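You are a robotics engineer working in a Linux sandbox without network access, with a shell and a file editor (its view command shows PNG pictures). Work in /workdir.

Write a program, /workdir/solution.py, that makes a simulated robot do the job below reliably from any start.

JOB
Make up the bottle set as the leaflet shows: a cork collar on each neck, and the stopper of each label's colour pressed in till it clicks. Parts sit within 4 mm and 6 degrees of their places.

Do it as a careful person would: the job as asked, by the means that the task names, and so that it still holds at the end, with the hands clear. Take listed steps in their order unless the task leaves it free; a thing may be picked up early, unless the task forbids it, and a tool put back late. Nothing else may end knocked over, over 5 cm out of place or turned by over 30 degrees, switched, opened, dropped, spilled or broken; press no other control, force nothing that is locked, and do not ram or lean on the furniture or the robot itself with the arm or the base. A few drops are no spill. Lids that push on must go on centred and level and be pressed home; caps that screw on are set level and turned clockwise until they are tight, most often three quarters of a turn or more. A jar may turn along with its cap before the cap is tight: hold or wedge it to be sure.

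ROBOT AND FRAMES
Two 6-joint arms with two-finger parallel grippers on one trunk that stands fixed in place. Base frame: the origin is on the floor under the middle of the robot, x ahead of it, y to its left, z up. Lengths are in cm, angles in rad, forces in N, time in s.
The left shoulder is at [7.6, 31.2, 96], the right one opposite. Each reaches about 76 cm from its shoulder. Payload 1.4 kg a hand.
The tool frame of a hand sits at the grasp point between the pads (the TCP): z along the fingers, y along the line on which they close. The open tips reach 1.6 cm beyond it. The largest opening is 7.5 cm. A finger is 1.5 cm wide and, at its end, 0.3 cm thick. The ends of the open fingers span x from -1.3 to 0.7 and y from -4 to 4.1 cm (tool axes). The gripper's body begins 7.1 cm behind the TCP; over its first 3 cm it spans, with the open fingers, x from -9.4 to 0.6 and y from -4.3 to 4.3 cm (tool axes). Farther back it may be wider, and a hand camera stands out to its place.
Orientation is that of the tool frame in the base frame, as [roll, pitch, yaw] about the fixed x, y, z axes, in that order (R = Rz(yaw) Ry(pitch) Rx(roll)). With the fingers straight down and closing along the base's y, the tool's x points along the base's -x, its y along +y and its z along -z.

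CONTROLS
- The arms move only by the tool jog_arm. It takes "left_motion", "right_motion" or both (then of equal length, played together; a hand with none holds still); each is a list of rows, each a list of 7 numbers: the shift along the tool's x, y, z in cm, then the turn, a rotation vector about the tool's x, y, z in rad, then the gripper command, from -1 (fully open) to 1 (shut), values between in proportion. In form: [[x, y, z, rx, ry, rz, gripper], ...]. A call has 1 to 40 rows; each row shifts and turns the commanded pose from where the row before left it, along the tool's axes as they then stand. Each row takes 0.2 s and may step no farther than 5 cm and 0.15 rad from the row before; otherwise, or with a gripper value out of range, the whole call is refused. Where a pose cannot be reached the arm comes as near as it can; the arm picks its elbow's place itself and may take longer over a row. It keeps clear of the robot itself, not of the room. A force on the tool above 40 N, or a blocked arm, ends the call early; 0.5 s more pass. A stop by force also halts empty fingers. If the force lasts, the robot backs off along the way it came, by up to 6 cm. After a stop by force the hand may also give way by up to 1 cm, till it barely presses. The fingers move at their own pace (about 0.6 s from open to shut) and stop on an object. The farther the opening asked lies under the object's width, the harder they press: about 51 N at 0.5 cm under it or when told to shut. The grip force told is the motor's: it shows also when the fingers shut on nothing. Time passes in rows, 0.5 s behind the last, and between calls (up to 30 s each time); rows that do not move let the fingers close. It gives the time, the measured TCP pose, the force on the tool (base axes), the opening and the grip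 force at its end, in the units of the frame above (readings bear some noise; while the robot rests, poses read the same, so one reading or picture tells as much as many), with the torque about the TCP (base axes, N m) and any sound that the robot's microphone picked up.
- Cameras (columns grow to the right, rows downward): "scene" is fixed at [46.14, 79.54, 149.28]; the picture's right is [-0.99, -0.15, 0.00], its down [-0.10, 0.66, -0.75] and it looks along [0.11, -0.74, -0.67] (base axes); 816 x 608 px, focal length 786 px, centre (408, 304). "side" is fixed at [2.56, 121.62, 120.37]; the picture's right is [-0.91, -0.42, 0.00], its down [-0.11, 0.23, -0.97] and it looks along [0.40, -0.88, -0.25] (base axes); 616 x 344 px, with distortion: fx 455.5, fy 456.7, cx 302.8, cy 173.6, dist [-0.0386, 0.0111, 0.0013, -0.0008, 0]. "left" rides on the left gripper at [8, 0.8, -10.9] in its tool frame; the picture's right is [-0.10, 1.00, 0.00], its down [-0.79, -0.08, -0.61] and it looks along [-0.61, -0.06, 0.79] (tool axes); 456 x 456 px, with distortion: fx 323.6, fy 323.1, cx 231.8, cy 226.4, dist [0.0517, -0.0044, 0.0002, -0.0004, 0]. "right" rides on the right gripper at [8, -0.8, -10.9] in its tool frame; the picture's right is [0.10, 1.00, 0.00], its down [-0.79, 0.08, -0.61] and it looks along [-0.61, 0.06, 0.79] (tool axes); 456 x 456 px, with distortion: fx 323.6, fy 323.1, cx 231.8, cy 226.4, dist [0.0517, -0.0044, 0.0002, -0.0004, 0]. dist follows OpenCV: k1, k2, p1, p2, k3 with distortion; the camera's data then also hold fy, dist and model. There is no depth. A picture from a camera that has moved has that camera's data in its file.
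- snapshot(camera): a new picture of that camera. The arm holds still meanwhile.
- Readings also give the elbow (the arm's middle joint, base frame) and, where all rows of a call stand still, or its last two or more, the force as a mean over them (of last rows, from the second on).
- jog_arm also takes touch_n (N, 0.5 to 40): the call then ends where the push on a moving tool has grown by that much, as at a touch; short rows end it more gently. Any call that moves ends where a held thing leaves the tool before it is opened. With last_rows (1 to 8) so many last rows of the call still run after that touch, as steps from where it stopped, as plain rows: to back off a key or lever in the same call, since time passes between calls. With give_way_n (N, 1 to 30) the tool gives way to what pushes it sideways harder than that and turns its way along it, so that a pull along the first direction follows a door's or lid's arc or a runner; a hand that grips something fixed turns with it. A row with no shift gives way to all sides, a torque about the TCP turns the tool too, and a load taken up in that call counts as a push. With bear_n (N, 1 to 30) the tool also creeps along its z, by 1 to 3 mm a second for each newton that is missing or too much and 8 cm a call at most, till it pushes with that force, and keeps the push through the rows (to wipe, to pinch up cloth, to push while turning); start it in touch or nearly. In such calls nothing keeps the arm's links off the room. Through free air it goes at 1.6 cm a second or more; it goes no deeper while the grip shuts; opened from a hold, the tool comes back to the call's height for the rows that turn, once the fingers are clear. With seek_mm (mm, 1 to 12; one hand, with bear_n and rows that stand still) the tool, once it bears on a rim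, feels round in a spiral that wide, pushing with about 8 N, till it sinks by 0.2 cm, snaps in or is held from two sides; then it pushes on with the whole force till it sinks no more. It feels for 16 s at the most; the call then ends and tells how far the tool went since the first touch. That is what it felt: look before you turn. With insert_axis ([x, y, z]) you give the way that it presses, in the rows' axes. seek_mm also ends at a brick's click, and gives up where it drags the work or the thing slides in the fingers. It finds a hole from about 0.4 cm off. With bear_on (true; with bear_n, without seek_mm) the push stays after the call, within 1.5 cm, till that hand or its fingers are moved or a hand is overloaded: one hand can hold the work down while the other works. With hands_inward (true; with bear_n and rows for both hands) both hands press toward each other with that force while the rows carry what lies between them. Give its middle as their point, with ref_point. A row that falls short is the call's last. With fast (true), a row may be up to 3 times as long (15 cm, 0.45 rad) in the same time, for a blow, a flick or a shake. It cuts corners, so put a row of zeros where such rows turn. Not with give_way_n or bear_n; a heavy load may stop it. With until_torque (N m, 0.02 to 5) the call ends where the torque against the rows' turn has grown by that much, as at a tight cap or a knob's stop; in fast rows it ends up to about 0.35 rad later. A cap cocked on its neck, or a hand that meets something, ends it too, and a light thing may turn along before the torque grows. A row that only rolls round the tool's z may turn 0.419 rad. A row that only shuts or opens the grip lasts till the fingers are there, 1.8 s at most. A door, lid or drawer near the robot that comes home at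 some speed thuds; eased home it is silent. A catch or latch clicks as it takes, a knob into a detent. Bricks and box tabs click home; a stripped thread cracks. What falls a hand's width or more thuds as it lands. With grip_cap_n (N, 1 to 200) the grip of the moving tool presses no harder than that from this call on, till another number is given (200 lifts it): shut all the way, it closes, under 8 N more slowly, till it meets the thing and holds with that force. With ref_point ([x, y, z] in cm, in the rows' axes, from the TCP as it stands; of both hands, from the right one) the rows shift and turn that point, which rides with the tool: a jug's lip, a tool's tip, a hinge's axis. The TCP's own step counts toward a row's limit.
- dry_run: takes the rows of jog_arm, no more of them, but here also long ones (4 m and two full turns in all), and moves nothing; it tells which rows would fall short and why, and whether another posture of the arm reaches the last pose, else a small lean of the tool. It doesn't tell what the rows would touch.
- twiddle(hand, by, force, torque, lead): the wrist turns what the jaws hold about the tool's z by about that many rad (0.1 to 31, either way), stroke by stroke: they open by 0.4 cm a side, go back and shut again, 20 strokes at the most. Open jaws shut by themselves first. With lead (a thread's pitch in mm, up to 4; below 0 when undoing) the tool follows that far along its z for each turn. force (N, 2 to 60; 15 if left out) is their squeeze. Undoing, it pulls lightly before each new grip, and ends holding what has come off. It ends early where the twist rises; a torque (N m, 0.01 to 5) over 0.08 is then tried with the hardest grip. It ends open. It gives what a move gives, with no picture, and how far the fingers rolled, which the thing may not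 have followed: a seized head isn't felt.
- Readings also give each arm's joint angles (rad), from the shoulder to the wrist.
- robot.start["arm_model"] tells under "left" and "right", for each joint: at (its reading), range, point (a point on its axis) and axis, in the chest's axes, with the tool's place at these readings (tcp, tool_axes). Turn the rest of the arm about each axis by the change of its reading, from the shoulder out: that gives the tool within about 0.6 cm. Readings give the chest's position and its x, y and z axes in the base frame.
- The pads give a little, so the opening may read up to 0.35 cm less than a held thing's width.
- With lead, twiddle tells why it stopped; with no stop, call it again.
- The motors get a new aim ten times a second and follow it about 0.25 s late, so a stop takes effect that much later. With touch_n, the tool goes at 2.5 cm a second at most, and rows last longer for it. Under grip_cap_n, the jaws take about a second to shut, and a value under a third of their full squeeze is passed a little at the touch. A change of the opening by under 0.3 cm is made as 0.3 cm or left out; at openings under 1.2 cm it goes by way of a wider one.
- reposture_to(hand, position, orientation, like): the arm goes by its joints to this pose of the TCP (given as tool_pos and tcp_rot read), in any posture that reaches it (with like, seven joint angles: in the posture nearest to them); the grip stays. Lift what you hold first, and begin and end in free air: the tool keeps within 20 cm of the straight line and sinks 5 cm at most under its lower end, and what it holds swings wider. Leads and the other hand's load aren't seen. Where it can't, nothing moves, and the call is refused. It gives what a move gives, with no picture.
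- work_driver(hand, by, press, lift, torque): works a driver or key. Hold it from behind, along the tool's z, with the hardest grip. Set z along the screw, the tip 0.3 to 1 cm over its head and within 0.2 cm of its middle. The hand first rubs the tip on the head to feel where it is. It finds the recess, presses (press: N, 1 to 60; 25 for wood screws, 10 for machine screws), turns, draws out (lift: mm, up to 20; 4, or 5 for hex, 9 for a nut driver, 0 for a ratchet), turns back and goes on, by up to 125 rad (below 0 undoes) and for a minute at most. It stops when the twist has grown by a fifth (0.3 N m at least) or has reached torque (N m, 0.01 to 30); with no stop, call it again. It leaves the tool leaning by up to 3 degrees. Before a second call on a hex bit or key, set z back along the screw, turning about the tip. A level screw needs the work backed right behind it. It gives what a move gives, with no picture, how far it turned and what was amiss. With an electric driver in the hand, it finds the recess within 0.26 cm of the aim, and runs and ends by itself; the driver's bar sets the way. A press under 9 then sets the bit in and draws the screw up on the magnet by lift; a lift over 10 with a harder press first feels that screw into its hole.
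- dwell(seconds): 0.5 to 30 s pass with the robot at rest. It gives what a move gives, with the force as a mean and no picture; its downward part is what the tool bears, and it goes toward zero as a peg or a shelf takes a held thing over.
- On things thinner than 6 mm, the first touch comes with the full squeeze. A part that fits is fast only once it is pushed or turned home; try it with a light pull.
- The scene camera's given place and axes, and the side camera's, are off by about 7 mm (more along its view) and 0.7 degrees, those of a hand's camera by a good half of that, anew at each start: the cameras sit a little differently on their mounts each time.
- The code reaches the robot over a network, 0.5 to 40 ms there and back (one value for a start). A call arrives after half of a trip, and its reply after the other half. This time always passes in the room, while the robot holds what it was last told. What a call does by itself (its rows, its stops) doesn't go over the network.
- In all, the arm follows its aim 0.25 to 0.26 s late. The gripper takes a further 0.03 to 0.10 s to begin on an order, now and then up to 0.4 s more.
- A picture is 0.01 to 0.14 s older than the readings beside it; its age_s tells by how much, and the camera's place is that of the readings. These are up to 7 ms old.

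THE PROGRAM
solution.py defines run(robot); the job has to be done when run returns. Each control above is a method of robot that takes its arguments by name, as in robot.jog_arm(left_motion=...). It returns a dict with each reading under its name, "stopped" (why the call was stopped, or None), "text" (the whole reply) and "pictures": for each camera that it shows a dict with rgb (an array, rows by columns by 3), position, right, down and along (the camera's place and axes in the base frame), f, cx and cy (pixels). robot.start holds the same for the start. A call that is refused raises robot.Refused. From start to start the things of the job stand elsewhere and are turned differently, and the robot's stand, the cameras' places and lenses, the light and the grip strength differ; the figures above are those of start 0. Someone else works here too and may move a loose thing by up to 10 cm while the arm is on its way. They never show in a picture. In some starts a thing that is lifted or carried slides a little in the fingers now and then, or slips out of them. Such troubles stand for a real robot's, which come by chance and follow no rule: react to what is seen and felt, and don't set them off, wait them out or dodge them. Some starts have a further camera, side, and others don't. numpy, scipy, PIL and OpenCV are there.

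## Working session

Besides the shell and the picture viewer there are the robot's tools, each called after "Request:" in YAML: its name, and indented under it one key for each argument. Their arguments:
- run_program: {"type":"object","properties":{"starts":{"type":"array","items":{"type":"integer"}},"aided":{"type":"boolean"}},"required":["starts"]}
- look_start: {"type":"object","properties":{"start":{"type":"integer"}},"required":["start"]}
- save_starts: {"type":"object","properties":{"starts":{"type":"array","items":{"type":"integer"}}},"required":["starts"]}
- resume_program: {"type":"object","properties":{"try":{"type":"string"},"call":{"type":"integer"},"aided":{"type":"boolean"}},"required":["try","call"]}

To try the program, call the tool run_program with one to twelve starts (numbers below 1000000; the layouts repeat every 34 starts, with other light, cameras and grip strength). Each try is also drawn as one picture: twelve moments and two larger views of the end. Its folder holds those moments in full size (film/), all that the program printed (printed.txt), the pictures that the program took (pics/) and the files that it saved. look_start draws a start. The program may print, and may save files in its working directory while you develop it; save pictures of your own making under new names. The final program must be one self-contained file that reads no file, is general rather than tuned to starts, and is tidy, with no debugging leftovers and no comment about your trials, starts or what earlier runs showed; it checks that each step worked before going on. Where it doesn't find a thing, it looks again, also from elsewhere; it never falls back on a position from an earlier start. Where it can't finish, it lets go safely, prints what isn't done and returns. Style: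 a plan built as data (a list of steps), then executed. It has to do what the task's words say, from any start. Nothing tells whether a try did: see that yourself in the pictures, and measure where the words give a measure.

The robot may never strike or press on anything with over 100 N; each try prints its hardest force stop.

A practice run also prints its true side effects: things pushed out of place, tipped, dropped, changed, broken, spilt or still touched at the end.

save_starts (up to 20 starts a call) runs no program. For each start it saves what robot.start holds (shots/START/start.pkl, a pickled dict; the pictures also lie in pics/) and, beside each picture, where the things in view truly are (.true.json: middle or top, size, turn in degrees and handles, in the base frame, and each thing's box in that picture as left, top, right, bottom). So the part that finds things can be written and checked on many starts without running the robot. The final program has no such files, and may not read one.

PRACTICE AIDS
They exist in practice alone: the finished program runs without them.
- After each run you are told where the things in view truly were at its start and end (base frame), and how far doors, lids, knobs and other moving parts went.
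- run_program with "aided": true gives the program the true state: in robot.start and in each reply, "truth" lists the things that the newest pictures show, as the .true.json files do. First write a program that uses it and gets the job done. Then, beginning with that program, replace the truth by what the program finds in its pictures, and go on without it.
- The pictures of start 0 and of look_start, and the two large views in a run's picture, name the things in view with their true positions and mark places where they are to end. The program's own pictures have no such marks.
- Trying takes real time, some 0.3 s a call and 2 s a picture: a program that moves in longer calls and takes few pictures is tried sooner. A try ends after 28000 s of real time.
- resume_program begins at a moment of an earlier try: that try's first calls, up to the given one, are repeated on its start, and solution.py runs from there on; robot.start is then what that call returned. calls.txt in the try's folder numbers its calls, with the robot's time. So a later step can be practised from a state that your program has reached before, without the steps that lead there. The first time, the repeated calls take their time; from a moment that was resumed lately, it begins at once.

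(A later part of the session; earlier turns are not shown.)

```bash
cd /workdir; cat tmp/lg.sh; cat exp/dev.py exp/drop.py; ls runs/028_start91 | head -20; cat runs/028_start91/printed.txt | head -40
```

```text
#!/bin/bash
# lg.sh run_start t0 t1
awk -v a=$2 -v b=$3 '$1>=a && $1<=b' /workdir/runs/$1/log.txt | grep -v -E "${4:-zzzz}" | sed 's/  */ /g; s/\[ /[/g; s/ \]/]/g' | cut -c1-${W:-190}


# ---- development logging
import time as _time, pickle as _pickle
_log = open("log.txt", "w")
_state = dict(n=0, t=0.0, job=None, truth={})
np.set_printoptions(precision=2, suppress=True, linewidth=200)
_print = print
def L(*a):
    _print("%6.1f" % _state["t"], *a, file=_log, flush=True)
def print(*a):
    L("PRINT", *a); _print("%.0f" % _state["t"], " ".join(map(str, a)).split(": ", 1)[-1][:70])
def _wrap(cls, name, before=None, after=None):
    f = getattr(cls, name)
    def g(self, *a, **k):
        if before: before(self, *a, **k)
        r = f(self, *a, **k)
        if after: after(self, r, *a, **k)
        return r
    setattr(cls, name, g)
def _took(self, r, reply):
    _state["t"] = reply.get("t", _state["t"])
    heard = [l for l in reply["text"].splitlines() if l.startswith("heard")]
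    if "out of reach" in reply["text"] or reply.get("stopped"): L("TEXT", " | ".join(l for l in reply["text"].splitlines() if not l.startswith(("left_", "right_", "chest")))[:600])
    if heard or reply.get("stopped"): L("   ", self.name, heard, reply.get("stopped"))
_wrap(Arm, "take", after=_took)
_track = track
def track(picture, things, blockers, least=0.4):
    r = _track(picture, things, blockers, least)
    if _state["job"] and picture.camera.belief is _state["job"].belief:
        _state["pic"] = picture; _state.setdefault("traces", {}).update(r)
    return r
def _short(t): return t.name.replace(" bottle", "B").replace(" stopper", "S").replace("cork collar", "C%d" % (_state["job"].scene.collars.index(t) if t.shape is COLLAR else 0))
def _looked(self, r, camera):
    pic, traces = _state["pic"], _state.pop("traces", {})
    _state["n"] += 1
    L("look %d %s" % (_state["n"], camera), " ".join("%s:%.2f%s" % (_short(t), tr.support, "!" * int(t.missed)) for t, tr in traces.items() if tr.share > 0.3),
      "NEW " + " ".join("%s%s%s" % (_short(t), t.middle(), "" if t.pose()[2, 2] > 0.9 else "tilt%.0f" % np.degrees(np.arccos(t.pose()[2, 2]))) for t in r) if r else "")
    for arm in self.arms:
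        if arm.load and arm.name == camera:
            h = arm.load.local(); L("     hold", carry(h, Z * GRIP_HEIGHT[arm.load.shape.name]), "pitch %.1f" % np.degrees(np.arctan2(-h[0, 2], -h[2, 2])), "w", arm.width)
    sc = 2 if camera != "scene" else 1.5
    im = cv2.resize(pic.rgb, None, fx=sc, fy=sc, interpolation=cv2.INTER_CUBIC)[..., ::-1].copy()
    for t in self.things:
        if t.sightings:
            tr = Trace(pic, t, self.blockers(pic))
            if len(tr.points) > 3:
                tr.measure(2)
                for u, o, s in zip(tr.pixels, tr.offsets, tr.sharpness):
                    cv2.circle(im, tuple(((u + .5) * sc - .5).round().astype(int)), 1, (0, 255, 0) if s > .4 and abs(o) < 1 else (0, 0, 255), -1)
                cv2.putText(im, "%s %.2f" % (_short(t), tr.support), tuple((tr.pixels.mean(0) * sc).astype(int)), 0, .45, (255, 0, 255), 1)
    cv2.imwrite("o%03d.jpg" % _state["n"], im, [cv2.IMWRITE_JPEG_QUALITY, 85])
_wrap(Scene, "look", after=_looked)
_wrap(Thing, "doubt", before=lambda self: L("DOUBT", self.name))
_wrap(Linkage, "doubt", before=lambda self: L("DOUBT", self.side, self.joints))
def _made(self, r, robot): _state["job"] = self
_wrap(Job, "__init__", after=_made)
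def _surveyed(self, r):
    L("SURVEY plate %.2f" % self.scene.plate_evidence, "stand yaw %.0f" % np.degrees(np.arctan2(*self.scene.stand.pose()[1::-1, 0])), " ".join("%s%s*%d" % (_short(t), t.middle()[:2], t.sightings) for t in self.scene.things))
_wrap(Job, "survey", after=_surveyed)
def _visit(self, v, step, *a, **k):
    L("VISIT", step.words, v.arm.name, "held" if v.arm.load else "take", "pitch %.0f" % np.degrees(np.arctan2(-v.hold[0, 2], -v.hold[2, 2])), "cost %.1f drop %.1f open %.1f ahead %.1f lean %.0f" % (v.cost, v.drop, v.opening, -carry(inverse(v.hold), PINCH)[0], np.degrees(np.arcsin(v.work()[2, 1]))), "at", v.spot.place[:3, 3], "q", v.arm.linkage.solve(v.work()), "cpu %.0f" % _time.process_time())
    _state["step"] = step
_wrap(Job, "next_visit", after=_visit)
def _st(name):
    def after(self, r, *a, **k):
        st = _state.get("step")
        L("    ", name, "off", st.offset() if st and st.base and self.load else "", "F", np.array(self.reply[self.name + "_contact_force"]), "c-q", ((self.command - self.joints) * 1e3).round().astype(int), *(["arg", a[-1]] if name == "set_opening" else []), "w", self.width)
    _wrap(Arm, name, after=after)
for _n in ("line_up", "sink", "lean_to", "set_opening"): _st(_n)
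def _lined(self, r, point, goal, tol): L("      miss", self.crossing(point, goal)[0])
_wrap(Arm, "line_up", after=_lined)
def _glided(self, r, *goals, **k):
    e = inverse(goals[-1]) @ self.pose(); st = _state.get("step")
    L("     glide err", self.pose()[:3, 3] - goals[-1][:3, 3], "%.1fdeg" % np.degrees(length(turn_vector(e[:3, :3]))), "F", np.array(self.reply[self.name + "_contact_force"]), *(["off", st.offset()] if st and st.base and self.load and length(st.offset()) < 7 else []))
_wrap(Arm, "glide", after=_glided)
_run = run
def run(robot):
    _run(robot)
    j = _state["job"]
    L("END", [(a.name, j.belief.mean[a.linkage.terms[0]], a.extra_friction * 1e3) for a in j.arms])
    _print("end t=%.0f looks=%d cpu=%.0f" % (_state["t"], _state["n"], _time.process_time()))

# ---- recording for offline replay
import io as _io
_rec = []
def _record(self, r, reply):
    n = self.name
    _rec.append(dict(t=_state["t"], arm=n, c=self.command.copy(), q=self.joints.copy(), F=reply[n + "_contact_force"], M=reply[n + "_torque"], w=self.width,
                     load=self.load.shape.name if self.load else None, tag=_state.get("tag"), pose=self.pose()))
_wrap(Arm, "take", after=_record)
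for _n in ("line_up", "sink", "press", "ease", "set_opening", "glide", "sync"):
    _wrap(Arm, _n, before=lambda self, *a, _n=_n, **k: _state.update(tag=_n), after=lambda self, *a, **k: _state.update(tag=None))
class _Pick(_pickle.Pickler):
    def persistent_id(self, o):
        if o is _state["job"].scene.robot: return "None"
        if isinstance(o, dict) and "text" in o and "pictures" in o: return "None"
        if isinstance(o, (type, Shape)):
            for k, v in globals().items():
                if v is o and not k.startswith("_"): return k
_Pic = Picture.__init__
def _newpic(self, data, camera):
    _Pic(self, data, camera)
    job = _state["job"]
    if job:
        d = {k: v for k, v in data.items() if k != "rgb"}; d["png"] = cv2.imencode(".png", np.asarray(data["rgb"]))[1].tobytes()
        name = next(k for k, v in job.scene.cameras.items() if v is camera)
        with open("s%03d.pkl" % (_state["n"] + 1), "wb") as f: _Pick(f).dump((job.scene, name, d, _state["t"]))
Picture.__init__ = _newpic
_run2 = run
def run(robot):
    try: _run2(robot)
    finally: _pickle.dump(_rec, open("rec.pkl", "wb"))

# ---- practice drops: lets some parts go during the lift
_drop = dict(rng=None, done=set(), height=None)
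_withdraw, _rows = Arm.withdraw, Arm.rows
def _rows2(self, commands):
    rows, aim = _rows(self, commands)
    if _drop["height"] and self.load:
        for row, joints in zip(rows[self.name + "_motion"], commands):
            if forward(self.side, joints)[0][2, 3] > _drop["height"]:
                row[6] = 1 - 2 * (2 * self.load.shape.radius + 0.2) / FULL_OPENING
    return rows, aim
def _withdraw2(self):
    if _drop["rng"] is None:
        _drop["rng"] = np.random.default_rng(int(np.asarray(self.robot.start["pictures"]["left"]["rgb"]).sum()) + DROP_SEED)
    rng, part = _drop["rng"], self.load
    if part and part not in _drop["done"] and self.way_out:
        _drop["done"].add(part)
        if rng.random() < (0.5 if part.shape is BOTTLE else 0.25):
            _drop["height"] = self.pose()[2, 3] + rng.uniform(2, 8)
            L("INJECT drop", part.name, part.position())
            try: _withdraw(self)
            finally: _drop["height"] = None
            self.set_opening(0)
    _withdraw(self)
DROP_SEED = 2
Arm.withdraw, Arm.rows = _withdraw2, _rows2
calls.txt
film
film.png
log.txt
o001.jpg
o002.jpg
o003.jpg
o004.jpg
o005.jpg
o006.jpg
o007.jpg
o008.jpg
o009.jpg
o010.jpg
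o011.jpg
o012.jpg
o013.jpg
o014.jpg
o015.jpg
o016.jpg
143 the brown bottle slipped from the left hand
176 the left arm stopped: it fell short
264 the clear bottle slipped from the left hand
413 the cork collar is not where it was
446 the cork collar slipped from the right hand
516 the cork collar slipped from the left hand
677 the white stopper slipped from the right hand
769 the right arm stopped: it fell short
788 the right arm stopped: it fell short
820 the white stopper does not go home
841 the right arm stopped: stopped in row 4 (right hand): the force on the
874 the white stopper does not go home
900 the white stopper does not go home
935 the yellow stopper slipped from the right hand
1241 the blue bottle is nowhere to be seen
1455 the blue bottle is nowhere to be seen
1618 press the white stopper into the blue bottle
end t=1618 looks=178 cpu=580
```

```bash
cd /workdir; grep -n -i "fall short\|fell short\|out of reach\|meet the robot" runs/028_start91/log.txt runs/028_start94/log.txt runs/020_start23/log.txt runs/022_start31/log.txt | cut -c1-600
```

```text
runs/028_start91/log.txt:57: 175.5 TEXT t: 175.5 | left hand out of reach, approached as far as the arm can: row 7 (row 7: the arm would meet the robot's body; short by 1.6 cm and 0.0 rad) | left joints allow a turn about the tool's z of: [1.92, 0.0]
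runs/028_start91/log.txt:58: 175.5 PRINT stand the brown bottle in its hole: the left arm stopped: it fell short
runs/028_start91/log.txt:384: 769.2 TEXT t: 769.2 | right hand out of reach, approached as far as the arm can: row 3 (row 3: the arm would meet the robot's body; short by 0.8 cm and 0.017 rad) | right joints allow a turn about the tool's z of: [0.0, 0.0]
runs/028_start91/log.txt:385: 769.2 PRINT press the white stopper into the blue bottle: the right arm stopped: it fell short
runs/028_start91/log.txt:400: 788.4 TEXT t: 788.4 | right hand out of reach, approached as far as the arm can: row 2 (row 2: the arm would meet the robot's body; short by 0.4 cm and 0.017 rad) | right joints allow a turn about the tool's z of: [0.0, -0.175]
runs/028_start91/log.txt:401: 788.4 PRINT press the white stopper into the blue bottle: the right arm stopped: it fell short
runs/028_start94/log.txt:401: 693.4 TEXT t: 693.4 | left hand out of reach, approached as far as the arm can: row 3 (row 3: the arm would meet the robot's body; short by 1.0 cm and 0.035 rad) | left joints allow a turn about the tool's z of: [2.094, -2.269]
runs/028_start94/log.txt:402: 693.4 PRINT press the red stopper into the green bottle: the left arm stopped: it fell short
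runs/028_start94/log.txt:421: 719.9 TEXT t: 719.9 | left hand out of reach, approached as far as the arm can: row 1 (row 1: the arm would meet the robot's body; short by 0.4 cm and 0.017 rad) | left joints allow a turn about the tool's z of: [0.0, -1.92]
runs/028_start94/log.txt:422: 719.9 PRINT press the red stopper into the green bottle: the left arm stopped: it fell short
runs/020_start23/log.txt:294: 477.8 PRINT press the white stopper into the blue bottle: the right arm stopped: it fell short
runs/022_start31/log.txt:254: 430.6 TEXT t: 430.6 | left_tool_pos: [22.78, 37.64, 103.97] | left_tcp_rot: [3.103, 0.061, -2.703] | left_contact_force: [3.3, 0.3, 2.5] | left_torque: [-0.02, -0.06, -0.04] | left_gripper_width: 6.34 | left_grasp_force: 0.0 | left_joint angles: [-0.4, -0.192, 0.0, 1.751, 1.524, 1.613, 0.038] | left_elbow: [3.21, 28.79, 121.91] | left hand out of reach, approached as far as the arm can: row 10 (row 10: joint 4 at its end (1 i
runs/022_start31/log.txt:255: 430.6 PRINT press the red stopper into the green bottle: the left arm stopped: it fell short
```

```bash
cd /workdir; W=200 tmp/lg.sh 028_start91 720 905
```

```text
 720.6 look 105 right stand:0.95 holder:0.89 greenB:0.76 blueB:0.79 clearB:0.74 redS:0.69 C0:0.71 C1:0.84 C2:0.78 
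 724.2 look 106 right stand:0.95 holder:0.96 brownB:0.80 blueB:0.80 blackS:0.74 whiteS:0.82 yellowS:0.75 C1:0.83 C2:0.76 C3:0.74 
 724.2 VISIT press the white stopper into the blue bottle right take pitch -25 cost 3.7 drop 0.0 open 5.3 ahead 0.0 lean 0 at [18.77 -18.05 74.] q [0.48 0.51 2.3 0.66 1.34 0.45] cpu 139
 733.2 look 107 right holder:0.96 whiteS:0.64 
 736.4 glide err [0.12 -0.05 0.07] 0.4deg F [-0.3 0. 3.]
 736.4 look 108 right whiteS:0.65 
 740.1 glide err [-0.03 0.03 -0.01] 0.3deg F [0.1 -0.9 2.9]
 741.5 set_opening off F [0.1 -1.6 4.5] c-q [6 18 5 -12 -10 -10] arg 0 w 2.99
 744.2 glide err [-0.01 0.17 -0.01] 0.4deg F [-6. -0.6 -1.1]
 744.2 look 109 right whiteS:0.58 holder:0.96 C2:0.77 
 744.2 hold [0.06 0.03 0.8] pitch -26.7 w 2.99
 744.2 VISIT press the white stopper into the blue bottle right held pitch -27 cost 0.6 drop 0.0 open 5.3 ahead -0.0 lean 0 at [27.31 10.94 84.12] q [1.37 0.82 1.2 1.11 1.99 -1.42] cpu 143
 752.0 look 110 right whiteS:0.80 blueB:0.78 blackS:0.70 C3:0.73 
 752.0 hold [0.01 0.02 0.95] pitch -27.9 w 2.99
 753.8 glide err [-0.37 -0.11 -0.46] 0.8deg F [-0.8 1.2 2.7] off [0.08 0.4 2.24]
 753.8 look 111 right whiteS:0.86 brownB:0.83 blackS:0.68 C2:0.62 C3:0.71 
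 753.8 hold [-0.01 0.02 1.] pitch -28.7 w 2.96
 763.5 line_up off [0.11 0.04 2.18] F [0.4 1.5 -1.2] c-q [4 -2 -3 1 0 -1] w 2.96
 763.5 miss [-0.11 -0.02]
 765.5 sink off [-0.12 0.35 0.62] F [0.5 -3.6 2.] c-q [2 24 -4 1 3 1] w 2.96
 766.8 glide err [-0.07 0.02 0.13] 0.6deg F [1.2 7.4 0.2] off [0.02 0.05 0.03]
 768.1 lean_to off [0.08 0.11 -0.11] F [-0.1 3.5 5.] c-q [3 18 22 -6 -65 6] w 2.96
 769.2 TEXT t: 769.2 | right hand out of reach, approached as far as the arm can: row 3 (row 3: the arm would meet the robot's body; short by 0.8 cm and 0.017 rad) | right joints allow a turn about th
 769.2 PRINT press the white stopper into the blue bottle: the right arm stopped: it fell short
 770.4 set_opening off F [0.9 0.6 0.6] c-q [-1 -5 3 9 3 -3] arg 5.32 w 5.27
 771.5 set_opening off [0.29 0.3 -0.3] F [1.2 6.2 8.3] c-q [0 0 -1 0 0 0] arg 0 w 2.96
 773.0 glide err [-0.77 -0.35 -3.11] 5.8deg F [-1. -10.1 -0.7] off [1.46 2.24 2.46]
 773.0 VISIT press the white stopper into the blue bottle right held pitch -29 cost 0.7 drop 0.0 open 5.3 ahead -0.0 lean -0 at [27.31 10.94 84.12] q [1.38 0.6 1.59 0.76 2.02 -1.8] cpu 144
 775.8 look 112 right whiteS:0.76 stand:0.96 greenB:0.81 brownB:0.81 blueB:0.20 clearB:0.73 blackS:0.64 C0:0.71 C2:0.68 C3:0.80 
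 775.8 hold [-0.1 0.02 1.05] pitch -28.8 w 2.99
 777.6 glide err [-0.27 0.07 0.05] 0.4deg F [0.5 0.9 2.5] off [0.2 0.21 2.75]
 777.6 look 113 right whiteS:0.83 stand:0.96 greenB:0.77 brownB:0.81 clearB:0.78 blackS:0.61 C3:0.74 
 777.6 hold [-0.13 0.02 1.08] pitch -29.1 w 2.99
 782.7 line_up off [0.06 -0.11 2.66] F [0.4 1. 0.4] c-q [9 -2 -4 1 0 2] w 2.99
 782.7 miss [0.03 -0.08]
 784.6 sink off [-0.21 0.26 0.77] F [0. -0.7 2.4] c-q [3 24 -3 -1 2 -2] w 2.99
 786.1 glide err [-0. -0.19 -0.33] 0.6deg F [2. 6. -0.9] off [-0.19 0.13 -0.43]
 787.5 lean_to off [0.16 1.18 -1.5] F [0.3 -1.8 1.9] c-q [2 19 5 12 -11 6] w 2.99
 788.4 TEXT t: 788.4 | right hand out of reach, approached as far as the arm can: row 2 (row 2: the arm would meet the robot's body; short by 0.4 cm and 0.017 rad) | right joints allow a turn about th
 788.4 PRINT press the white stopper into the blue bottle: the right arm stopped: it fell short
 789.5 set_opening off F [1.1 0.1 0.5] c-q [-3 -3 1 8 1 -5] arg 5.32 w 5.27
 790.6 set_opening off [0.3 1.9 -2.59] F [-0.7 0.3 2.6] c-q [0 0 -2 1 2 -1] arg 0 w 2.99
 792.4 glide err [-0.14 -0.22 -1.17] 2.0deg F [2.6 -0.8 -2.9] off [0.69 1.92 4.47]
 792.4 VISIT press the white stopper into the blue bottle right held pitch -29 cost 1.2 drop 0.0 open 5.3 ahead 0.0 lean -0 at [27.31 11. 84.12] q [0.84 0.66 1.51 0.84 1.04 1.71] cpu 145
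 802.6 look 114 right whiteS:0.82 clearB:0.76 blackS:0.56 C0:0.73 C3:0.73 
 802.6 hold [-0.13 0.01 1.1] pitch -29.3 w 2.99
 804.5 glide err [0.1 -0.23 -0.16] 0.5deg F [1.5 0.2 2.] off [-0.26 0.06 2.54]
 804.5 look 115 right whiteS:0.76 clearB:0.75 blackS:0.60 C0:0.80 C3:0.66 
 804.5 hold [-0.12 0.01 1.1] pitch -29.1 w 2.99
 806.5 line_up off [-0.01 -0.15 2.55] F [-0.4 -0.9 -0.9] c-q [8 -1 -1 7 -1 0] w 2.99
 806.5 miss [0.03 -0.06]
 808.4 sink off [-0.09 0.3 0.8] F [-1.8 -2.7 1.3] c-q [4 26 -6 3 2 -1] w 2.99
 809.9 glide err [0. -0.11 -0.3] 0.9deg F [6.2 4. -0.6] off [-0.1 0.11 -0.4]
 811.3 lean_to off [-0.73 -0.07 -1.03] F [3.3 2.1 4.8] c-q [3 15 22 4 47 3] w 2.99
 812.6 lean_to off [-0.85 -0.01 -1.26] F [1.9 1.6 11.] c-q [6 40 41 3 109 2] w 2.99
 813.9 lean_to off [-1. 0.08 -1.55] F [0.3 1.4 15.8] c-q [2 71 58 1 144 -5] w 2.99
 815.2 lean_to off [-1.24 0.1 -1.88] F [0.2 1.5 22.] c-q [-1 106 66 5 177 -12] w 2.99
 816.5 lean_to off [-1.41 0.36 -2.29] F [0. 2.1 27.8] c-q [-9 137 80 -1 208 -14] w 2.99
 817.9 lean_to off [-1.76 0.45 -3.03] F [-1.1 5.3 32.4] c-q [-18 157 98 -15 236 -18] w 2.99
 819.9 lean_to off [-0.04 0.14 -0.48] F [-1.1 1. -1.2] c-q [-2 -3 -7 4 -18 -7] w 2.99
 819.9 PRINT press the white stopper into the blue bottle: the white stopper does not go home
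 821.0 set_opening off F [1. 0.5 0.9] c-q [-1 -2 0 7 2 -4] arg 5.32 w 5.27
 822.1 set_opening off [-0.02 0.15 -0.45] F [-0.9 0.1 0.] c-q [-2 -3 -7 4 -16 -3] arg 0 w 2.99
 823.7 glide err [-0.37 0.02 0.11] 0.5deg F [-2.4 -0.4 -3.1] off [-1.5 -0.04 5.88]
 823.7 VISIT press the white stopper into the blue bottle right held pitch -29 cost 1.1 drop 0.0 open 5.3 ahead 0.0 lean -0 at [27.28 11. 84.12] q [0.84 0.66 1.51 0.83 1.03 1.71] cpu 146
 825.6 look 116 right whiteS:0.84 clearB:0.76 blackS:0.51 C0:0.76 
 825.6 hold [-0.12 0.01 1.11] pitch -28.8 w 2.99
 827.5 glide err [0.28 -0.29 0.05] 0.3deg F [0.2 -0.4 2.1] off [-0.4 -0.1 2.75]
 827.5 look 117 right whiteS:0.79 clearB:0.78 blackS:0.64 C0:0.80 C3:0.69 
 827.5 hold [-0.11 0.01 1.11] pitch -28.4 w 2.99
 831.1 line_up off [0.02 -0.24 2.72] F [0.2 -0.5 0.7] c-q [9 -3 -2 0 0 0] w 2.99
 831.1 miss [0.07 -0.02]
 833.0 sink off [-0.06 0.19 0.94] F [-0.7 -3.1 1.3] c-q [5 27 -6 2 2 1] w 2.99
 834.6 glide err [-0. -0.06 -0.33] 0.8deg F [6.5 4.8 -0.4] off [-0.08 0.08 -0.43]
 835.9 lean_to off [-0.88 0.13 -1.23] F [2.8 2.5 5.1] c-q [4 16 15 4 44 4] w 2.99
 837.2 lean_to off [-0.99 0.23 -1.46] F [2.1 1.9 10.5] c-q [4 42 36 -12 95 -4] w 2.99
 838.5 lean_to off [-1.1 0.32 -1.78] F [2.2 1.9 17.2] c-q [-1 76 48 -19 129 -11] w 2.99
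 839.9 lean_to off [-1.31 0.36 -2.12] F [1.1 1.3 22.8] c-q [-4 107 62 -27 162 -16] w 2.99
 841.4 TEXT t: 841.4 | right joints allow a turn about the tool's z of: [0.175, -3.84] | stops so far: 1, the hardest at 40 N | stopped in row 4 (right hand): the force on the tool passed its limit at
 841.4 right [] stopped in row 4 (right hand): the force on the tool passed its limit at 40 N (the readings are from after the stop); the commanded pose is now the measured one
 841.4 PRINT press the white stopper into the blue bottle: the right arm stopped: stopped in row 4 (right hand): the force on the tool passed its limit at 40 N (the readings are from after the stop); 
 842.5 set_opening off F [0.1 0. 0.6] c-q [-2 -2 0 7 1 -4] arg 5.32 w 5.27
 843.6 set_opening off [-1.41 0.07 -1.86] F [0.1 1. 2.5] c-q [1 0 1 -1 4 2] arg 0 w 2.99
 845.5 glide err [-0.21 -0.08 -0.67] 1.2deg F [-7.7 -3.9 -1.3] off [-1.64 -0.17 5.1]
 845.5 VISIT press the white stopper into the blue bottle right held pitch -28 cost 1.7 drop 0.0 open 5.3 ahead 0.0 lean 0 at [27.21 10.92 84.12] q [0.85 0.88 1.11 1.19 1.05 1.33] cpu 148
 848.3 look 118 right whiteS:0.79 blueB:0.43 clearB:0.79 C0:0.70 
 848.3 hold [-0.12 0.01 1.11] pitch -28.9 w 2.99
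 850.1 glide err [-0.35 -0.24 -0.97] 1.7deg F [-0.8 -2.3 0.5] off [-0.07 0.52 1.74]
 850.1 look 119 right whiteS:0.79 clearB:0.67 C0:0.86 
 850.1 hold [-0.12 0.01 1.12] pitch -28.8 w 2.99
 859.7 line_up off [-0.01 0. 1.74] F [-3.4 -4.2 -1.2] c-q [9 0 -4 1 0 1] w 2.99
 859.7 miss [0.01 -0.01]
 861.6 sink off [-0.04 0.35 0.42] F [-5.1 -5.4 -0.4] c-q [4 16 -1 -1 3 2] w 2.99
 863.1 glide err [-0.08 -0.13 -0.4] 0.6deg F [8.6 7.1 -1.3] off [-0.09 0.17 -0.5]
 864.5 lean_to off [-0.22 0.34 -0.84] F [0.4 1.9 3.9] c-q [-2 12 14 -11 66 3] w 2.99
 865.8 lean_to off [-0.29 0.31 -1.07] F [3.6 6.4 10.2] c-q [-5 40 27 -20 121 -7] w 2.99
 867.2 lean_to off [-0.52 0.46 -1.35] F [1.9 6.7 15.] c-q [-13 68 45 -37 163 -16] w 2.99
 868.5 lean_to off [-0.8 0.51 -1.57] F [0. 6.2 20.2] c-q [-19 98 56 -54 211 -23] w 2.99
 869.8 lean_to off [-1.14 0.67 -1.92] F [-2.7 5.1 24.8] c-q [-25 125 69 -80 255 -31] w 2.99
 871.2 lean_to off [-1.55 0.67 -2.28] F [-4. 5.7 31.] c-q [-34 158 78 -107 287 -40] w 2.99
 872.5 lean_to off [-2.08 0.74 -2.95] F [-4.4 7.8 35.8] c-q [-42 181 91 -143 309 -47] w 2.99
 874.4 lean_to off [-0.17 0.44 -0.34] F [-3.6 -2.3 -1.2] c-q [-3 -3 -12 -5 -18 -8] w 2.99
 874.4 PRINT press the white stopper into the blue bottle: the white stopper does not go home
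 875.5 set_opening off F [0.4 0.3 0.1] c-q [-2 -1 -1 7 1 -4] arg 5.32 w 5.27
 876.6 set_opening off [-0.05 0.39 -0.26] F [-3.3 -2.9 -1.2] c-q [-3 0 -16 0 -13 -10] arg 0 w 2.99
 878.4 glide err [0.22 0.23 0.14] 1.1deg F [-9.6 -7.6 -3.8] off [-1.28 -1.26 5.91]
 878.4 VISIT press the white stopper into the blue bottle right held pitch -29 cost 1.8 drop 0.0 open 5.3 ahead 0.0 lean 0 at [27.23 10.85 84.12] q [0.84 0.88 1.11 1.2 1.04 1.32] cpu 149
 880.3 look 120 right whiteS:0.65 blueB:0.62 clearB:0.77 C0:0.77 
 880.3 hold [-0.07 0.01 1.02] pitch -29.4 w 2.99
 882.3 glide err [0.21 -0.15 -0.43] 0.7deg F [0.4 -1.6 0.8] off [-0.25 -0.08 2.27]
 882.3 look 121 right whiteS:0.77 clearB:0.68 C0:0.81 
 882.3 hold [-0.09 0.01 1.09] pitch -29.3 w 2.99
 885.8 line_up off [-0.02 -0.12 2.12] F [-3.3 -4.6 -1.8] c-q [9 -1 -5 2 0 0] w 2.99
 885.8 miss [0.07 -0.02]
 887.7 sink off [-0.02 0.2 0.73] F [-2.3 -2.3 1.6] c-q [4 25 -6 4 2 -1] w 2.99
 889.2 glide err [-0.01 -0.12 -0.33] 0.7deg F [6.1 4.3 -1.3] off [-0.11 0.11 -0.43]
 890.7 lean_to off [-0.33 0.16 -0.73] F [5.1 5.2 5.5] c-q [3 16 18 -12 70 1] w 2.99
 892.0 lean_to off [-0.64 0.17 -0.99] F [3.4 5.7 10.4] c-q [2 45 32 -24 116 -7] w 2.99
 893.3 lean_to off [-0.73 0.29 -1.3] F [2.3 3.1 15.2] c-q [-3 73 49 -40 154 -14] w 2.99
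 894.6 lean_to off [-0.9 0.33 -1.61] F [-1. 3.6 20.8] c-q [-9 105 61 -55 191 -24] w 2.99
 896.0 lean_to off [-1.24 0.46 -1.99] F [-0.1 5.4 25.6] c-q [-17 133 74 -76 227 -31] w 2.99
 897.3 lean_to off [-1.66 0.56 -2.62] F [-1.5 5.9 29.8] c-q [-24 156 86 -104 260 -35] w 2.99
 898.6 lean_to off [-1.88 0.47 -3.] F [-1.7 8.7 37.3] c-q [-34 181 106 -138 292 -39] w 2.99
 900.5 lean_to off [0.11 0.16 -0.4] F [-0.4 0.1 -0.5] c-q [-6 1 -11 9 -24 -9] w 2.99
 900.5 PRINT press the white stopper into the blue bottle: the white stopper does not go home
 901.6 set_opening off F [-0.4 -1. 0.2] c-q [-2 -1 -1 7 2 -4] arg 5.32 w 5.27
 902.7 set_opening off [0.17 0.16 -0.38] F [0. 1.1 -0.8] c-q [-6 1 -10 8 -19 -9] arg 0 w 2.99
 904.5 glide err [-0. 0.54 0.08] 1.5deg F [-8. -7.5 -2.8] off [-0.93 -1.33 5.9]
 904.5 VISIT press the white stopper into the blue bottle right held pitch -29 cost 0.6 drop 0.0 open 5.3 ahead -0.0 lean -0 at [47. 0. 74.] q [0.39 0.94 1.45 0.56 1.04 1.83] cpu 151
```

```bash
cd /workdir; W=220 tmp/lg.sh 028_start91 150 200; W=220 tmp/lg.sh 020_start23 440 520
```

```text
 155.2 look 24 scene stand:0.89 holder:0.90 greenB:0.83 blueB:0.89 clearB:0.76 redS:0.71 blackS:0.75 whiteS:0.77 yellowS:0.76 C0:0.88 C1:0.87 C2:0.86 C3:0.83 NEW brownB[22.68 32.38 79.6]
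 162.3 look 25 right brownB:0.88 blueB:0.91 clearB:0.68 
 169.8 VISIT stand the brown bottle in its hole left take pitch 5 cost 0.8 drop 0.0 open 6.4 ahead 0.0 lean 0 at [22.67 32.37 74.] q [-0.12 -0.07 2.65 0.45 1.53 -0.24] cpu 36
 173.1 look 26 left stand:0.95 brownB:0.94 blueB:0.86 clearB:0.80 C0:0.84 
 175.5 TEXT t: 175.5 | left hand out of reach, approached as far as the arm can: row 7 (row 7: the arm would meet the robot's body; short by 1.6 cm and 0.0 rad) | left joints allow a turn about the tool's z of: [1.92, 0.
 175.5 PRINT stand the brown bottle in its hole: the left arm stopped: it fell short
 176.7 set_opening off F [-0.7 2.5 1.7] c-q [1 1 0 4 1 1] arg 6.4 w 6.39
 178.6 glide err [0.07 -0.31 -0.31] 0.5deg F [0.1 -1.1 -2.2]
 179.7 set_opening off F [2.7 -1.4 2.9] c-q [-5 -12 13 -13 7 10] arg 7.5 w 7.51
 179.7 VISIT stand the brown bottle in its hole left take pitch -5 cost 0.2 drop 0.0 open 6.4 ahead -0.0 lean 0 at [22.66 32.37 74.] q [-0.26 0.11 2.51 0.57 1.54 0.31] cpu 38
 184.5 look 27 left brownB:0.77 blueB:0.82 
 187.5 glide err [-0.03 0.05 0.01] 0.2deg F [-0.1 0.6 2.6]
 187.5 look 28 left brownB:0.83 
 188.9 glide err [0.11 0.02 -0.04] 0.3deg F [-0.1 1.6 3.2]
 190.4 set_opening off F [-2. 1. 4.7] c-q [7 10 10 -8 -7 -7] arg 0 w 4.11
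 193.2 glide err [0.24 -0.14 0.08] 0.8deg F [0.2 -1.6 -4.8]
 193.2 look 29 left brownB:0.87 blueB:0.86 
 193.2 hold [0.16 -0.01 0.82] pitch -4.8 w 4.11
 193.2 VISIT stand the brown bottle in its hole left held pitch -5 cost 0.3 drop 0.0 open 6.4 ahead -0.2 lean -0 at [31.42 4.43 74.8] q [0.63 0.49 1.93 0.68 1.45 1.57] cpu 39
 197.6 look 30 left brownB:0.82 stand:0.92 greenB:0.77 redS:0.63 C0:0.78 
 197.6 hold [0.18 -0.01 0.8] pitch -4.8 w 4.11
 443.6 look 69 right holder:0.96 whiteS:0.72 
 446.6 glide err [0.04 -0.05 0.08] 0.7deg F [1.7 -1. 2.8]
 446.6 look 70 right 
 447.9 glide err [-0.08 -0.07 0.02] 0.4deg F [0.1 -0.9 3.2]
 449.2 set_opening off F [0.7 -1.5 3.3] c-q [7 15 7 -14 7 -10] arg 0 w 2.99
 451.9 glide err [0.06 0.14 -0.13] 0.5deg F [-6.6 -0.5 -1.1]
 451.9 look 71 right whiteS:0.56 holder:0.96 greenB:0.80 C2:0.78 
 451.9 hold [-0.01 -0.02 0.82] pitch -23.9 w 2.99
 451.9 VISIT press the white stopper into the blue bottle right held pitch -24 cost 0.5 open 5.3 at [27.33 10.84 84.12] q [1.35 0.8 1.22 1.1 1.95 -1.44] cpu 64
 459.5 look 72 right whiteS:0.84 blueB:0.50 clearB:0.76 blackS:0.69 C0:0.89 C3:0.72 
 459.5 hold [0.04 -0.02 0.77] pitch -21.8 w 2.99
 461.2 glide err [-0.16 -0.02 -0.48] 1.0deg F [0.1 2.5 2.] off [0.02 0.16 2.22]
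 461.2 look 73 right whiteS:0.85 blackS:0.60 C0:0.85 C3:0.80 
 461.2 hold [0.07 -0.02 0.74] pitch -21.2 w 2.99
 470.8 line_up off [0.2 -0.13 2.13] F [2. 2.5 0.] c-q [6 -4 1 17 0 -1] w 2.99
 470.8 miss [-0.01 0.17]
 472.7 sink off [0. 0.14 0.78] F [-0.3 -3.9 1.4] c-q [3 27 -8 4 0 1] w 2.99
 474.2 glide err [-0.06 0.1 0.28] 0.9deg F [0.6 8. 0.7] off [0.07 -0.03 0.19]
 475.6 press off [0.19 -0.05 0.1] F [0.6 7.5 7.6] c-q [-3 24 17 5 -75 3] arg 6 w 2.99
 476.9 press off [0.24 0.11 -0.06] F [-1.2 -0.6 8.1] c-q [-4 53 30 7 -124 5] arg 11 w 2.99
 477.8 TEXT t: 477.8 | left_tool_pos: [19.1, 39.43, 103.08] | left_tcp_rot: [-3.138, 0.082, -2.506] | left_contact_force: [0.9, 1.7, 0.5] | left_torque: [0.04, 0.0, -0.09] | left_gripper_width: 5.31 | left_grasp_force: 0
 477.8 PRINT press the white stopper into the blue bottle: the right arm stopped: it fell short
 478.9 set_opening off F [1. 0.3 0.4] c-q [2 -3 -2 8 6 8] arg 5.32 w 5.31
 480.0 set_opening off [0.08 0.11 -0.2] F [0.1 -0.3 11.2] c-q [0 1 -1 1 0 0] arg 0 w 2.99
 481.8 glide err [-0.08 -0.17 -4.52] 7.2deg F [0.7 -9.6 -2.3] off [0.97 1.34 1.34]
 481.8 VISIT press the white stopper into the blue bottle right held pitch -21 cost 0.7 open 5.3 at [27.34 10.84 84.12] q [0.88 0.65 1.47 0.89 1.17 1.75] cpu 65
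 490.8 look 74 right whiteS:0.49 blueB:0.75 clearB:0.64 blackS:0.64 C0:0.80 C1:0.76 
 490.8 hold [0.11 -0.02 0.58] pitch -20.0 w 3.02
 492.7 glide err [0.2 -0.13 0.21] 0.3deg F [0.5 -0.4 1.7] off [-0.21 -0.11 2.91]
 492.7 look 75 right whiteS:0.64 clearB:0.61 blackS:0.63 C0:0.73 C1:0.75 C3:0.60 
 492.7 hold [0.2 -0.02 0.37] pitch -19.2 w 3.02
 497.8 line_up off [0.18 -0.27 3.13] F [1.4 -0.7 0.5] c-q [7 -2 -2 12 1 1] w 3.02
 497.8 miss [-0.02 0.07]
 499.7 sink off [0.09 0.07 1.25] F [-1.7 -2. 3.1] c-q [4 35 -5 5 2 0] w 3.02
 501.2 glide err [0.02 0.01 0.91] 0.5deg F [5. 3.7 2.9] off [0.02 -0.03 0.82]
 502.5 press off [-0.23 0.01 0.53] F [1.9 -0.6 4.9] c-q [3 26 29 -3 62 8] arg 6 w 3.02
 503.9 press off [-0.25 -0.02 0.4] F [2.5 3.4 11.7] c-q [3 54 44 9 115 7] arg 11 w 3.02
 505.2 press off [-0.11 0.19 0.18] F [2.2 1.2 14.7] c-q [0 80 58 20 171 5] arg 16 w 3.02
 506.5 right ['heard: snap'] None
 506.5 press off [-0.12 0.4 -0.05] F [0.2 1.1 20.7] c-q [-1 106 71 28 224 4] arg 21 w 3.02
 507.8 press off [0. 0.07 0.39] F [0.8 -1.1 -0.1] c-q [0 -5 0 -3 -6 8] arg 0 w 2.99
 508.9 ease off [0.07 0.1 0.41] F [-2.5 -1.8 -0.6] c-q [0 -2 -3 0 0 1] w 2.99
 510.3 set_opening off F [1.2 0.7 0.2] c-q [0 -2 -2 0 0 1] arg 5.32 w 5.31
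 511.8 glide err [-0.2 0.04 -0.02] 0.5deg F [-1.3 0.6 -3.3]
 511.8 look 76 right brownB:0.85 clearB:0.65 blackS:0.69 whiteS:0.46 C0:0.68 C1:0.83 C2:0.66 C3:0.68 
 511.8 VISIT press the yellow stopper into the clear bottle right take pitch 15 cost 0.0 open 5.3 at [43.25 -38.77 74.] q [-0.25 0.53 1.98 0.29 1.57 0.1] cpu 67
 517.1 look 77 right yellowS:0.71 
 519.6 glide err [-0.08 -0. 0.07] 0.2deg F [0.4 1.8 2.]
 519.6 look 78 right yellowS:0.85 
```

```bash
cd /workdir; grep -E "^ *(769.2|788.4)" runs/028_start91/log.txt | cut -c1-700; cat tmp/ov.py; python3 tmp/ov.py 028_start91 111 112 113 114 115 118; grep -n -E " 76[5-9]\.| 77[0-3]\." runs/028_start91/calls.txt | head -20
```

```text
 769.2 TEXT t: 769.2 | right hand out of reach, approached as far as the arm can: row 3 (row 3: the arm would meet the robot's body; short by 0.8 cm and 0.017 rad) | right joints allow a turn about the tool's z of: [0.0, 0.0]
 769.2 PRINT press the white stopper into the blue bottle: the right arm stopped: it fell short
 788.4 TEXT t: 788.4 | right hand out of reach, approached as far as the arm can: row 2 (row 2: the arm would meet the robot's body; short by 0.4 cm and 0.017 rad) | right joints allow a turn about the tool's z of: [0.0, -0.175]
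 788.4 PRINT press the white stopper into the blue bottle: the right arm stopped: it fell short
import sys,cv2,numpy as np,glob
d='/workdir/runs/'+sys.argv[1]
ims=[cv2.imread('%s/o%03d.jpg'%(d,int(k))) for k in sys.argv[2:]]
n=1 if len(ims)==1 else 2 if len(ims)<=4 else 3
h=max(i.shape[0] for i in ims);w=max(i.shape[1] for i in ims)
ims=[np.pad(i,((0,h-i.shape[0]),(0,w-i.shape[1]),(0,0))) for i in ims]
while len(ims)%n: ims.append(ims[0]*0)
M=np.vstack([np.hstack(ims[k:k+n]) for k in range(0,len(ims),n)]);s=min(1,1300/M.shape[1])
cv2.imwrite('/workdir/tmp/a.png',cv2.resize(M,None,fx=s,fy=s,interpolation=cv2.INTER_AREA))
536:536 765.5 s jog_arm
537:537 766.8 s jog_arm
538:538 768.1 s jog_arm
539:539 769.2 s jog_arm
540:540 770.4 s jog_arm
541:541 771.5 s jog_arm
542:542 773.0 s jog_arm
543:543 773.1 s dry_run
544:544 773.8 s reposture_to
```

View /workdir/tmp/a.png

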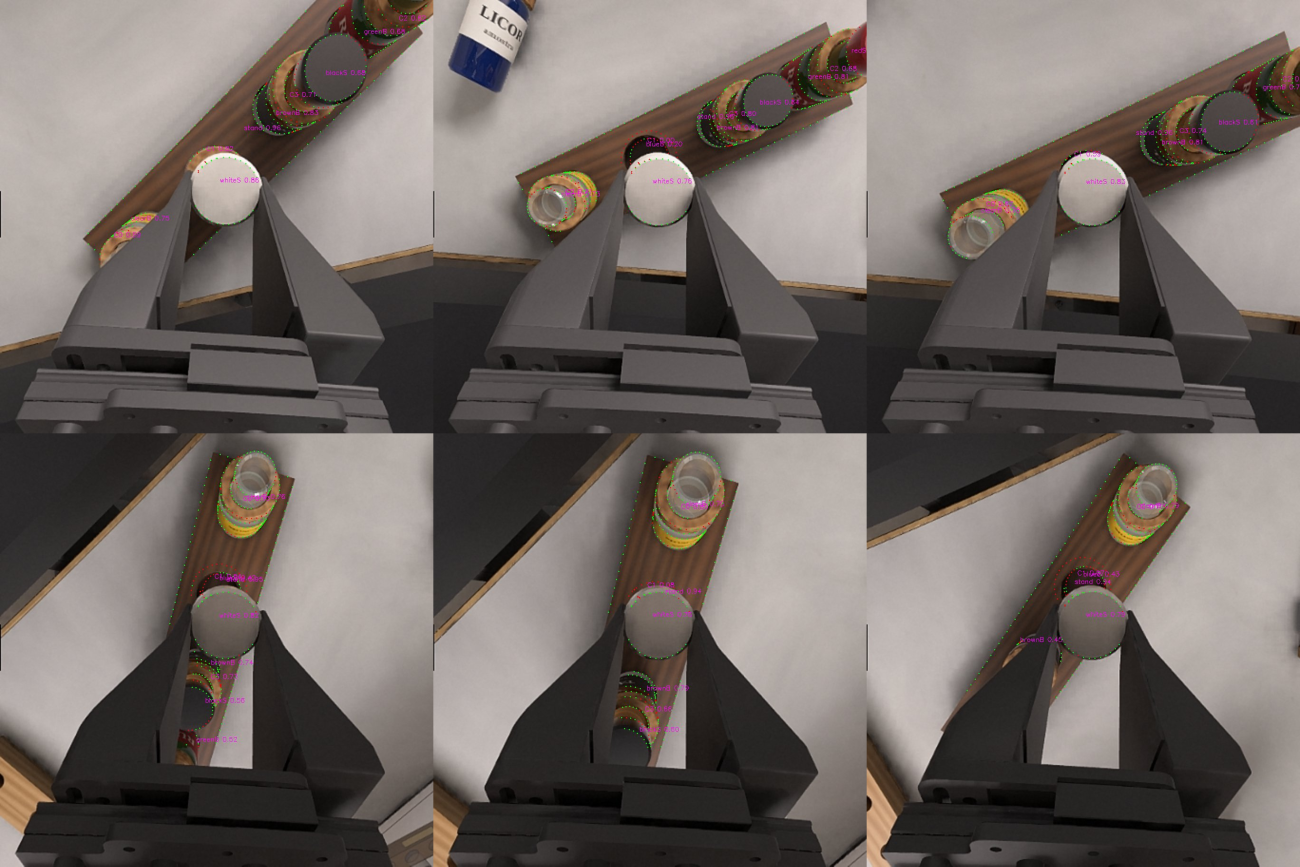

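```bash
cd /workdir; W=170 tmp/lg.sh 028_start94 672 745 | grep -v "set_opening"; python3 tmp/ov.py 028_start94 $(awk '$2=="look" && $1>670 && $1<745 {print $3}' runs/028_start94/log.txt | head -6)
```

```text
 672.7 glide err [0.25 0.25 -0.28] 0.7deg F [4.6 -4.8 0.2]
 672.7 look 99 left redS:0.73 
 672.7 hold [-0.25 -0.01 0.82] pitch 51.2 w 3.04
 672.7 VISIT press the red stopper into the green bottle left held pitch 51 cost 0.2 drop 0.0 open 5.3 ahead 0.1 lean 0 at [42.9 31.28 84.11] q [-0.07 -0.06 2.58 -0.31 1.
 677.3 look 100 left redS:0.68 greenB:0.69 blackS:0.85 C0:0.81 C2:0.74 
 677.3 hold [-0.27 -0.02 0.83] pitch 51.1 w 3.04
 679.4 glide err [-0.07 0.24 -0.01] 0.4deg F [-0.5 0.8 3.3] off [-0.24 -0.05 2.7]
 679.4 look 101 left redS:0.63 greenB:0.64 blackS:0.87 C0:0.69 C2:0.56 
 679.4 hold [-0.27 -0.02 0.85] pitch 51.2 w 3.08
 683.0 line_up off [-0.03 0.28 2.87] F [1. 1.6 0.5] c-q [6 -2 -1 -3 -4 -1] w 3.04
 683.0 miss [0. 0.01]
 684.9 sink off [0.11 -0.34 0.71] F [-2.3 0.8 1.8] c-q [3 15 -7 5 0 0] w 3.08
 686.6 glide err [0.18 0.01 0.19] 0.3deg F [-0.1 -1.7 3.8] off [-0.01 0.2 0.1]
 688.2 lean_to off [-0.09 0.15 0.] F [-1.9 -0.6 7.5] c-q [-1 32 30 51 -2 2] w 3.04
 689.5 lean_to off [-0.15 0.18 -0.14] F [-1.6 -0.6 12.] c-q [1 50 46 116 4 4] w 3.04
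 690.9 lean_to off [-0.16 0.08 -0.34] F [-2.7 -0.3 15.4] c-q [3 70 58 188 7 3] w 3.04
 692.2 lean_to off [-0.03 -0.2 -0.89] F [-2.1 -0.3 18.2] c-q [0 81 76 246 7 1] w 3.01
 693.4 TEXT t: 693.4 | left hand out of reach, approached as far as the arm can: row 3 (row 3: the arm would meet the robot's body; short by 1.0 cm and 0.035 rad) | left 
 693.4 PRINT press the red stopper into the green bottle: the left arm stopped: it fell short
 696.8 glide err [-6.58 -0.02 -6.92] 24.6deg F [5.3 -0.4 0.6]
 697.9 VISIT press the red stopper into the green bottle left held pitch 51 cost 0.3 drop 0.0 open 5.3 ahead 0.1 lean -0 at [42.89 31.27 84.11] q [0.07 -0.03 2.54 -0.25 1
 701.1 look 102 left redS:0.09! greenB:0.83 blackS:0.73 C0:0.78 C2:0.72 
 701.1 hold [-0.27 -0.02 0.85] pitch 51.2 w 3.08
 703.4 glide err [-0.06 -0.27 -0.03] 0.7deg F [0.4 -2.8 3.5] off [0.27 -0.05 2.67]
 703.4 look 103 left redS:0.04! greenB:0.69 blackS:0.56 C0:0.64 C2:0.61 
 703.4 hold [-0.28 -0.02 0.85] pitch 51.2 w 3.08
 708.8 line_up off [-0.04 0.22 2.85] F [0.3 0.9 -0.8] c-q [11 -2 -2 16 2 0] w 3.08
 708.8 miss [-0.05 0.06]
 710.7 sink off [0.06 -0.07 1.16] F [-4.8 0.9 3.8] c-q [2 23 -5 14 -1 0] w 3.08
 712.4 glide err [0.97 -0.13 1.18] 2.8deg F [-0.8 -1.2 6.3] off [0.14 1.12 1.12]
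 713.8 lean_to off [0.17 1.1 1.03] F [-0.5 -0.8 8.9] c-q [1 38 35 65 -21 5] w 3.08
 715.1 lean_to off [0.21 1.11 0.85] F [-1.1 0. 13.7] c-q [1 57 48 134 -34 3] w 3.08
 716.5 lean_to off [0.15 1.05 0.63] F [-2. -0.2 16.9] c-q [4 76 61 206 -43 3] w 3.08
 717.8 lean_to off [0.17 0.66 -0.03] F [-1.5 0. 18.4] c-q [4 88 76 266 -55 1] w 3.08
 719.2 lean_to off [0.19 0.6 -0.16] F [-3. 2.3 25.] c-q [5 109 97 314 -68 0] w 3.08
 719.9 TEXT t: 719.9 | left hand out of reach, approached as far as the arm can: row 1 (row 1: the arm would meet the robot's body; short by 0.4 cm and 0.017 rad) | left 
 719.9 PRINT press the red stopper into the green bottle: the left arm stopped: it fell short
 723.2 glide err [-6.87 0.23 -6.7] 27.1deg F [0.1 0.8 1.8]
 724.3 VISIT press the red stopper into the green bottle left held pitch 51 cost 0.4 drop 0.0 open 5.3 ahead 0.1 lean 0 at [43.2 31.31 84.11] q [-0.22 -0. 2.5 -0.2 1.1 -0
 728.1 DOUBT 1 [-0.3 -0.27 2.44 0.15 1.05 -0.47]
 728.1 DOUBT green bottle
 728.1 DOUBT brown bottle
 728.1 DOUBT blue bottle
 728.1 DOUBT black stopper
 728.1 DOUBT white stopper
 728.1 DOUBT cork collar
 728.1 DOUBT cork collar
 728.1 DOUBT cork collar
 728.1 look 104 left redS:0.01! greenB:0.07 brownB:0.00 blueB:0.00 blackS:0.17! whiteS:0.09 C0:0.00! C2:0.03! C3:0.02 
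 728.1 hold [-0.28 -0.02 0.85] pitch 51.2 w 3.08
 734.5 glide err [-0.11 0.26 -0.06] 0.7deg F [-1.1 1.4 2.3] off [-0.28 -0.11 2.64]
 734.5 DOUBT 1 [-0.22 -0.08 2.44 -0.07 1.11 -0.4]
 734.5 DOUBT green bottle
 734.5 DOUBT brown bottle
 734.5 DOUBT blue bottle
 734.5 DOUBT black stopper
 734.5 DOUBT white stopper
 734.5 DOUBT cork collar
 734.5 DOUBT cork collar
 734.5 look 105 left redS:0.03! greenB:0.03! brownB:0.00 blackS:0.06! whiteS:0.03 C0:0.01! C2:0.01! 
 734.5 hold [-0.28 -0.02 0.85] pitch 51.2 w 3.08
 734.5 PRINT press the red stopper into the green bottle: the green bottle is not to be seen
 742.3 glide err [0.04 -0.17 -0.14] 0.4deg F [2.6 -2. -2.6] off [-1.16 -3.6 5.66]
```

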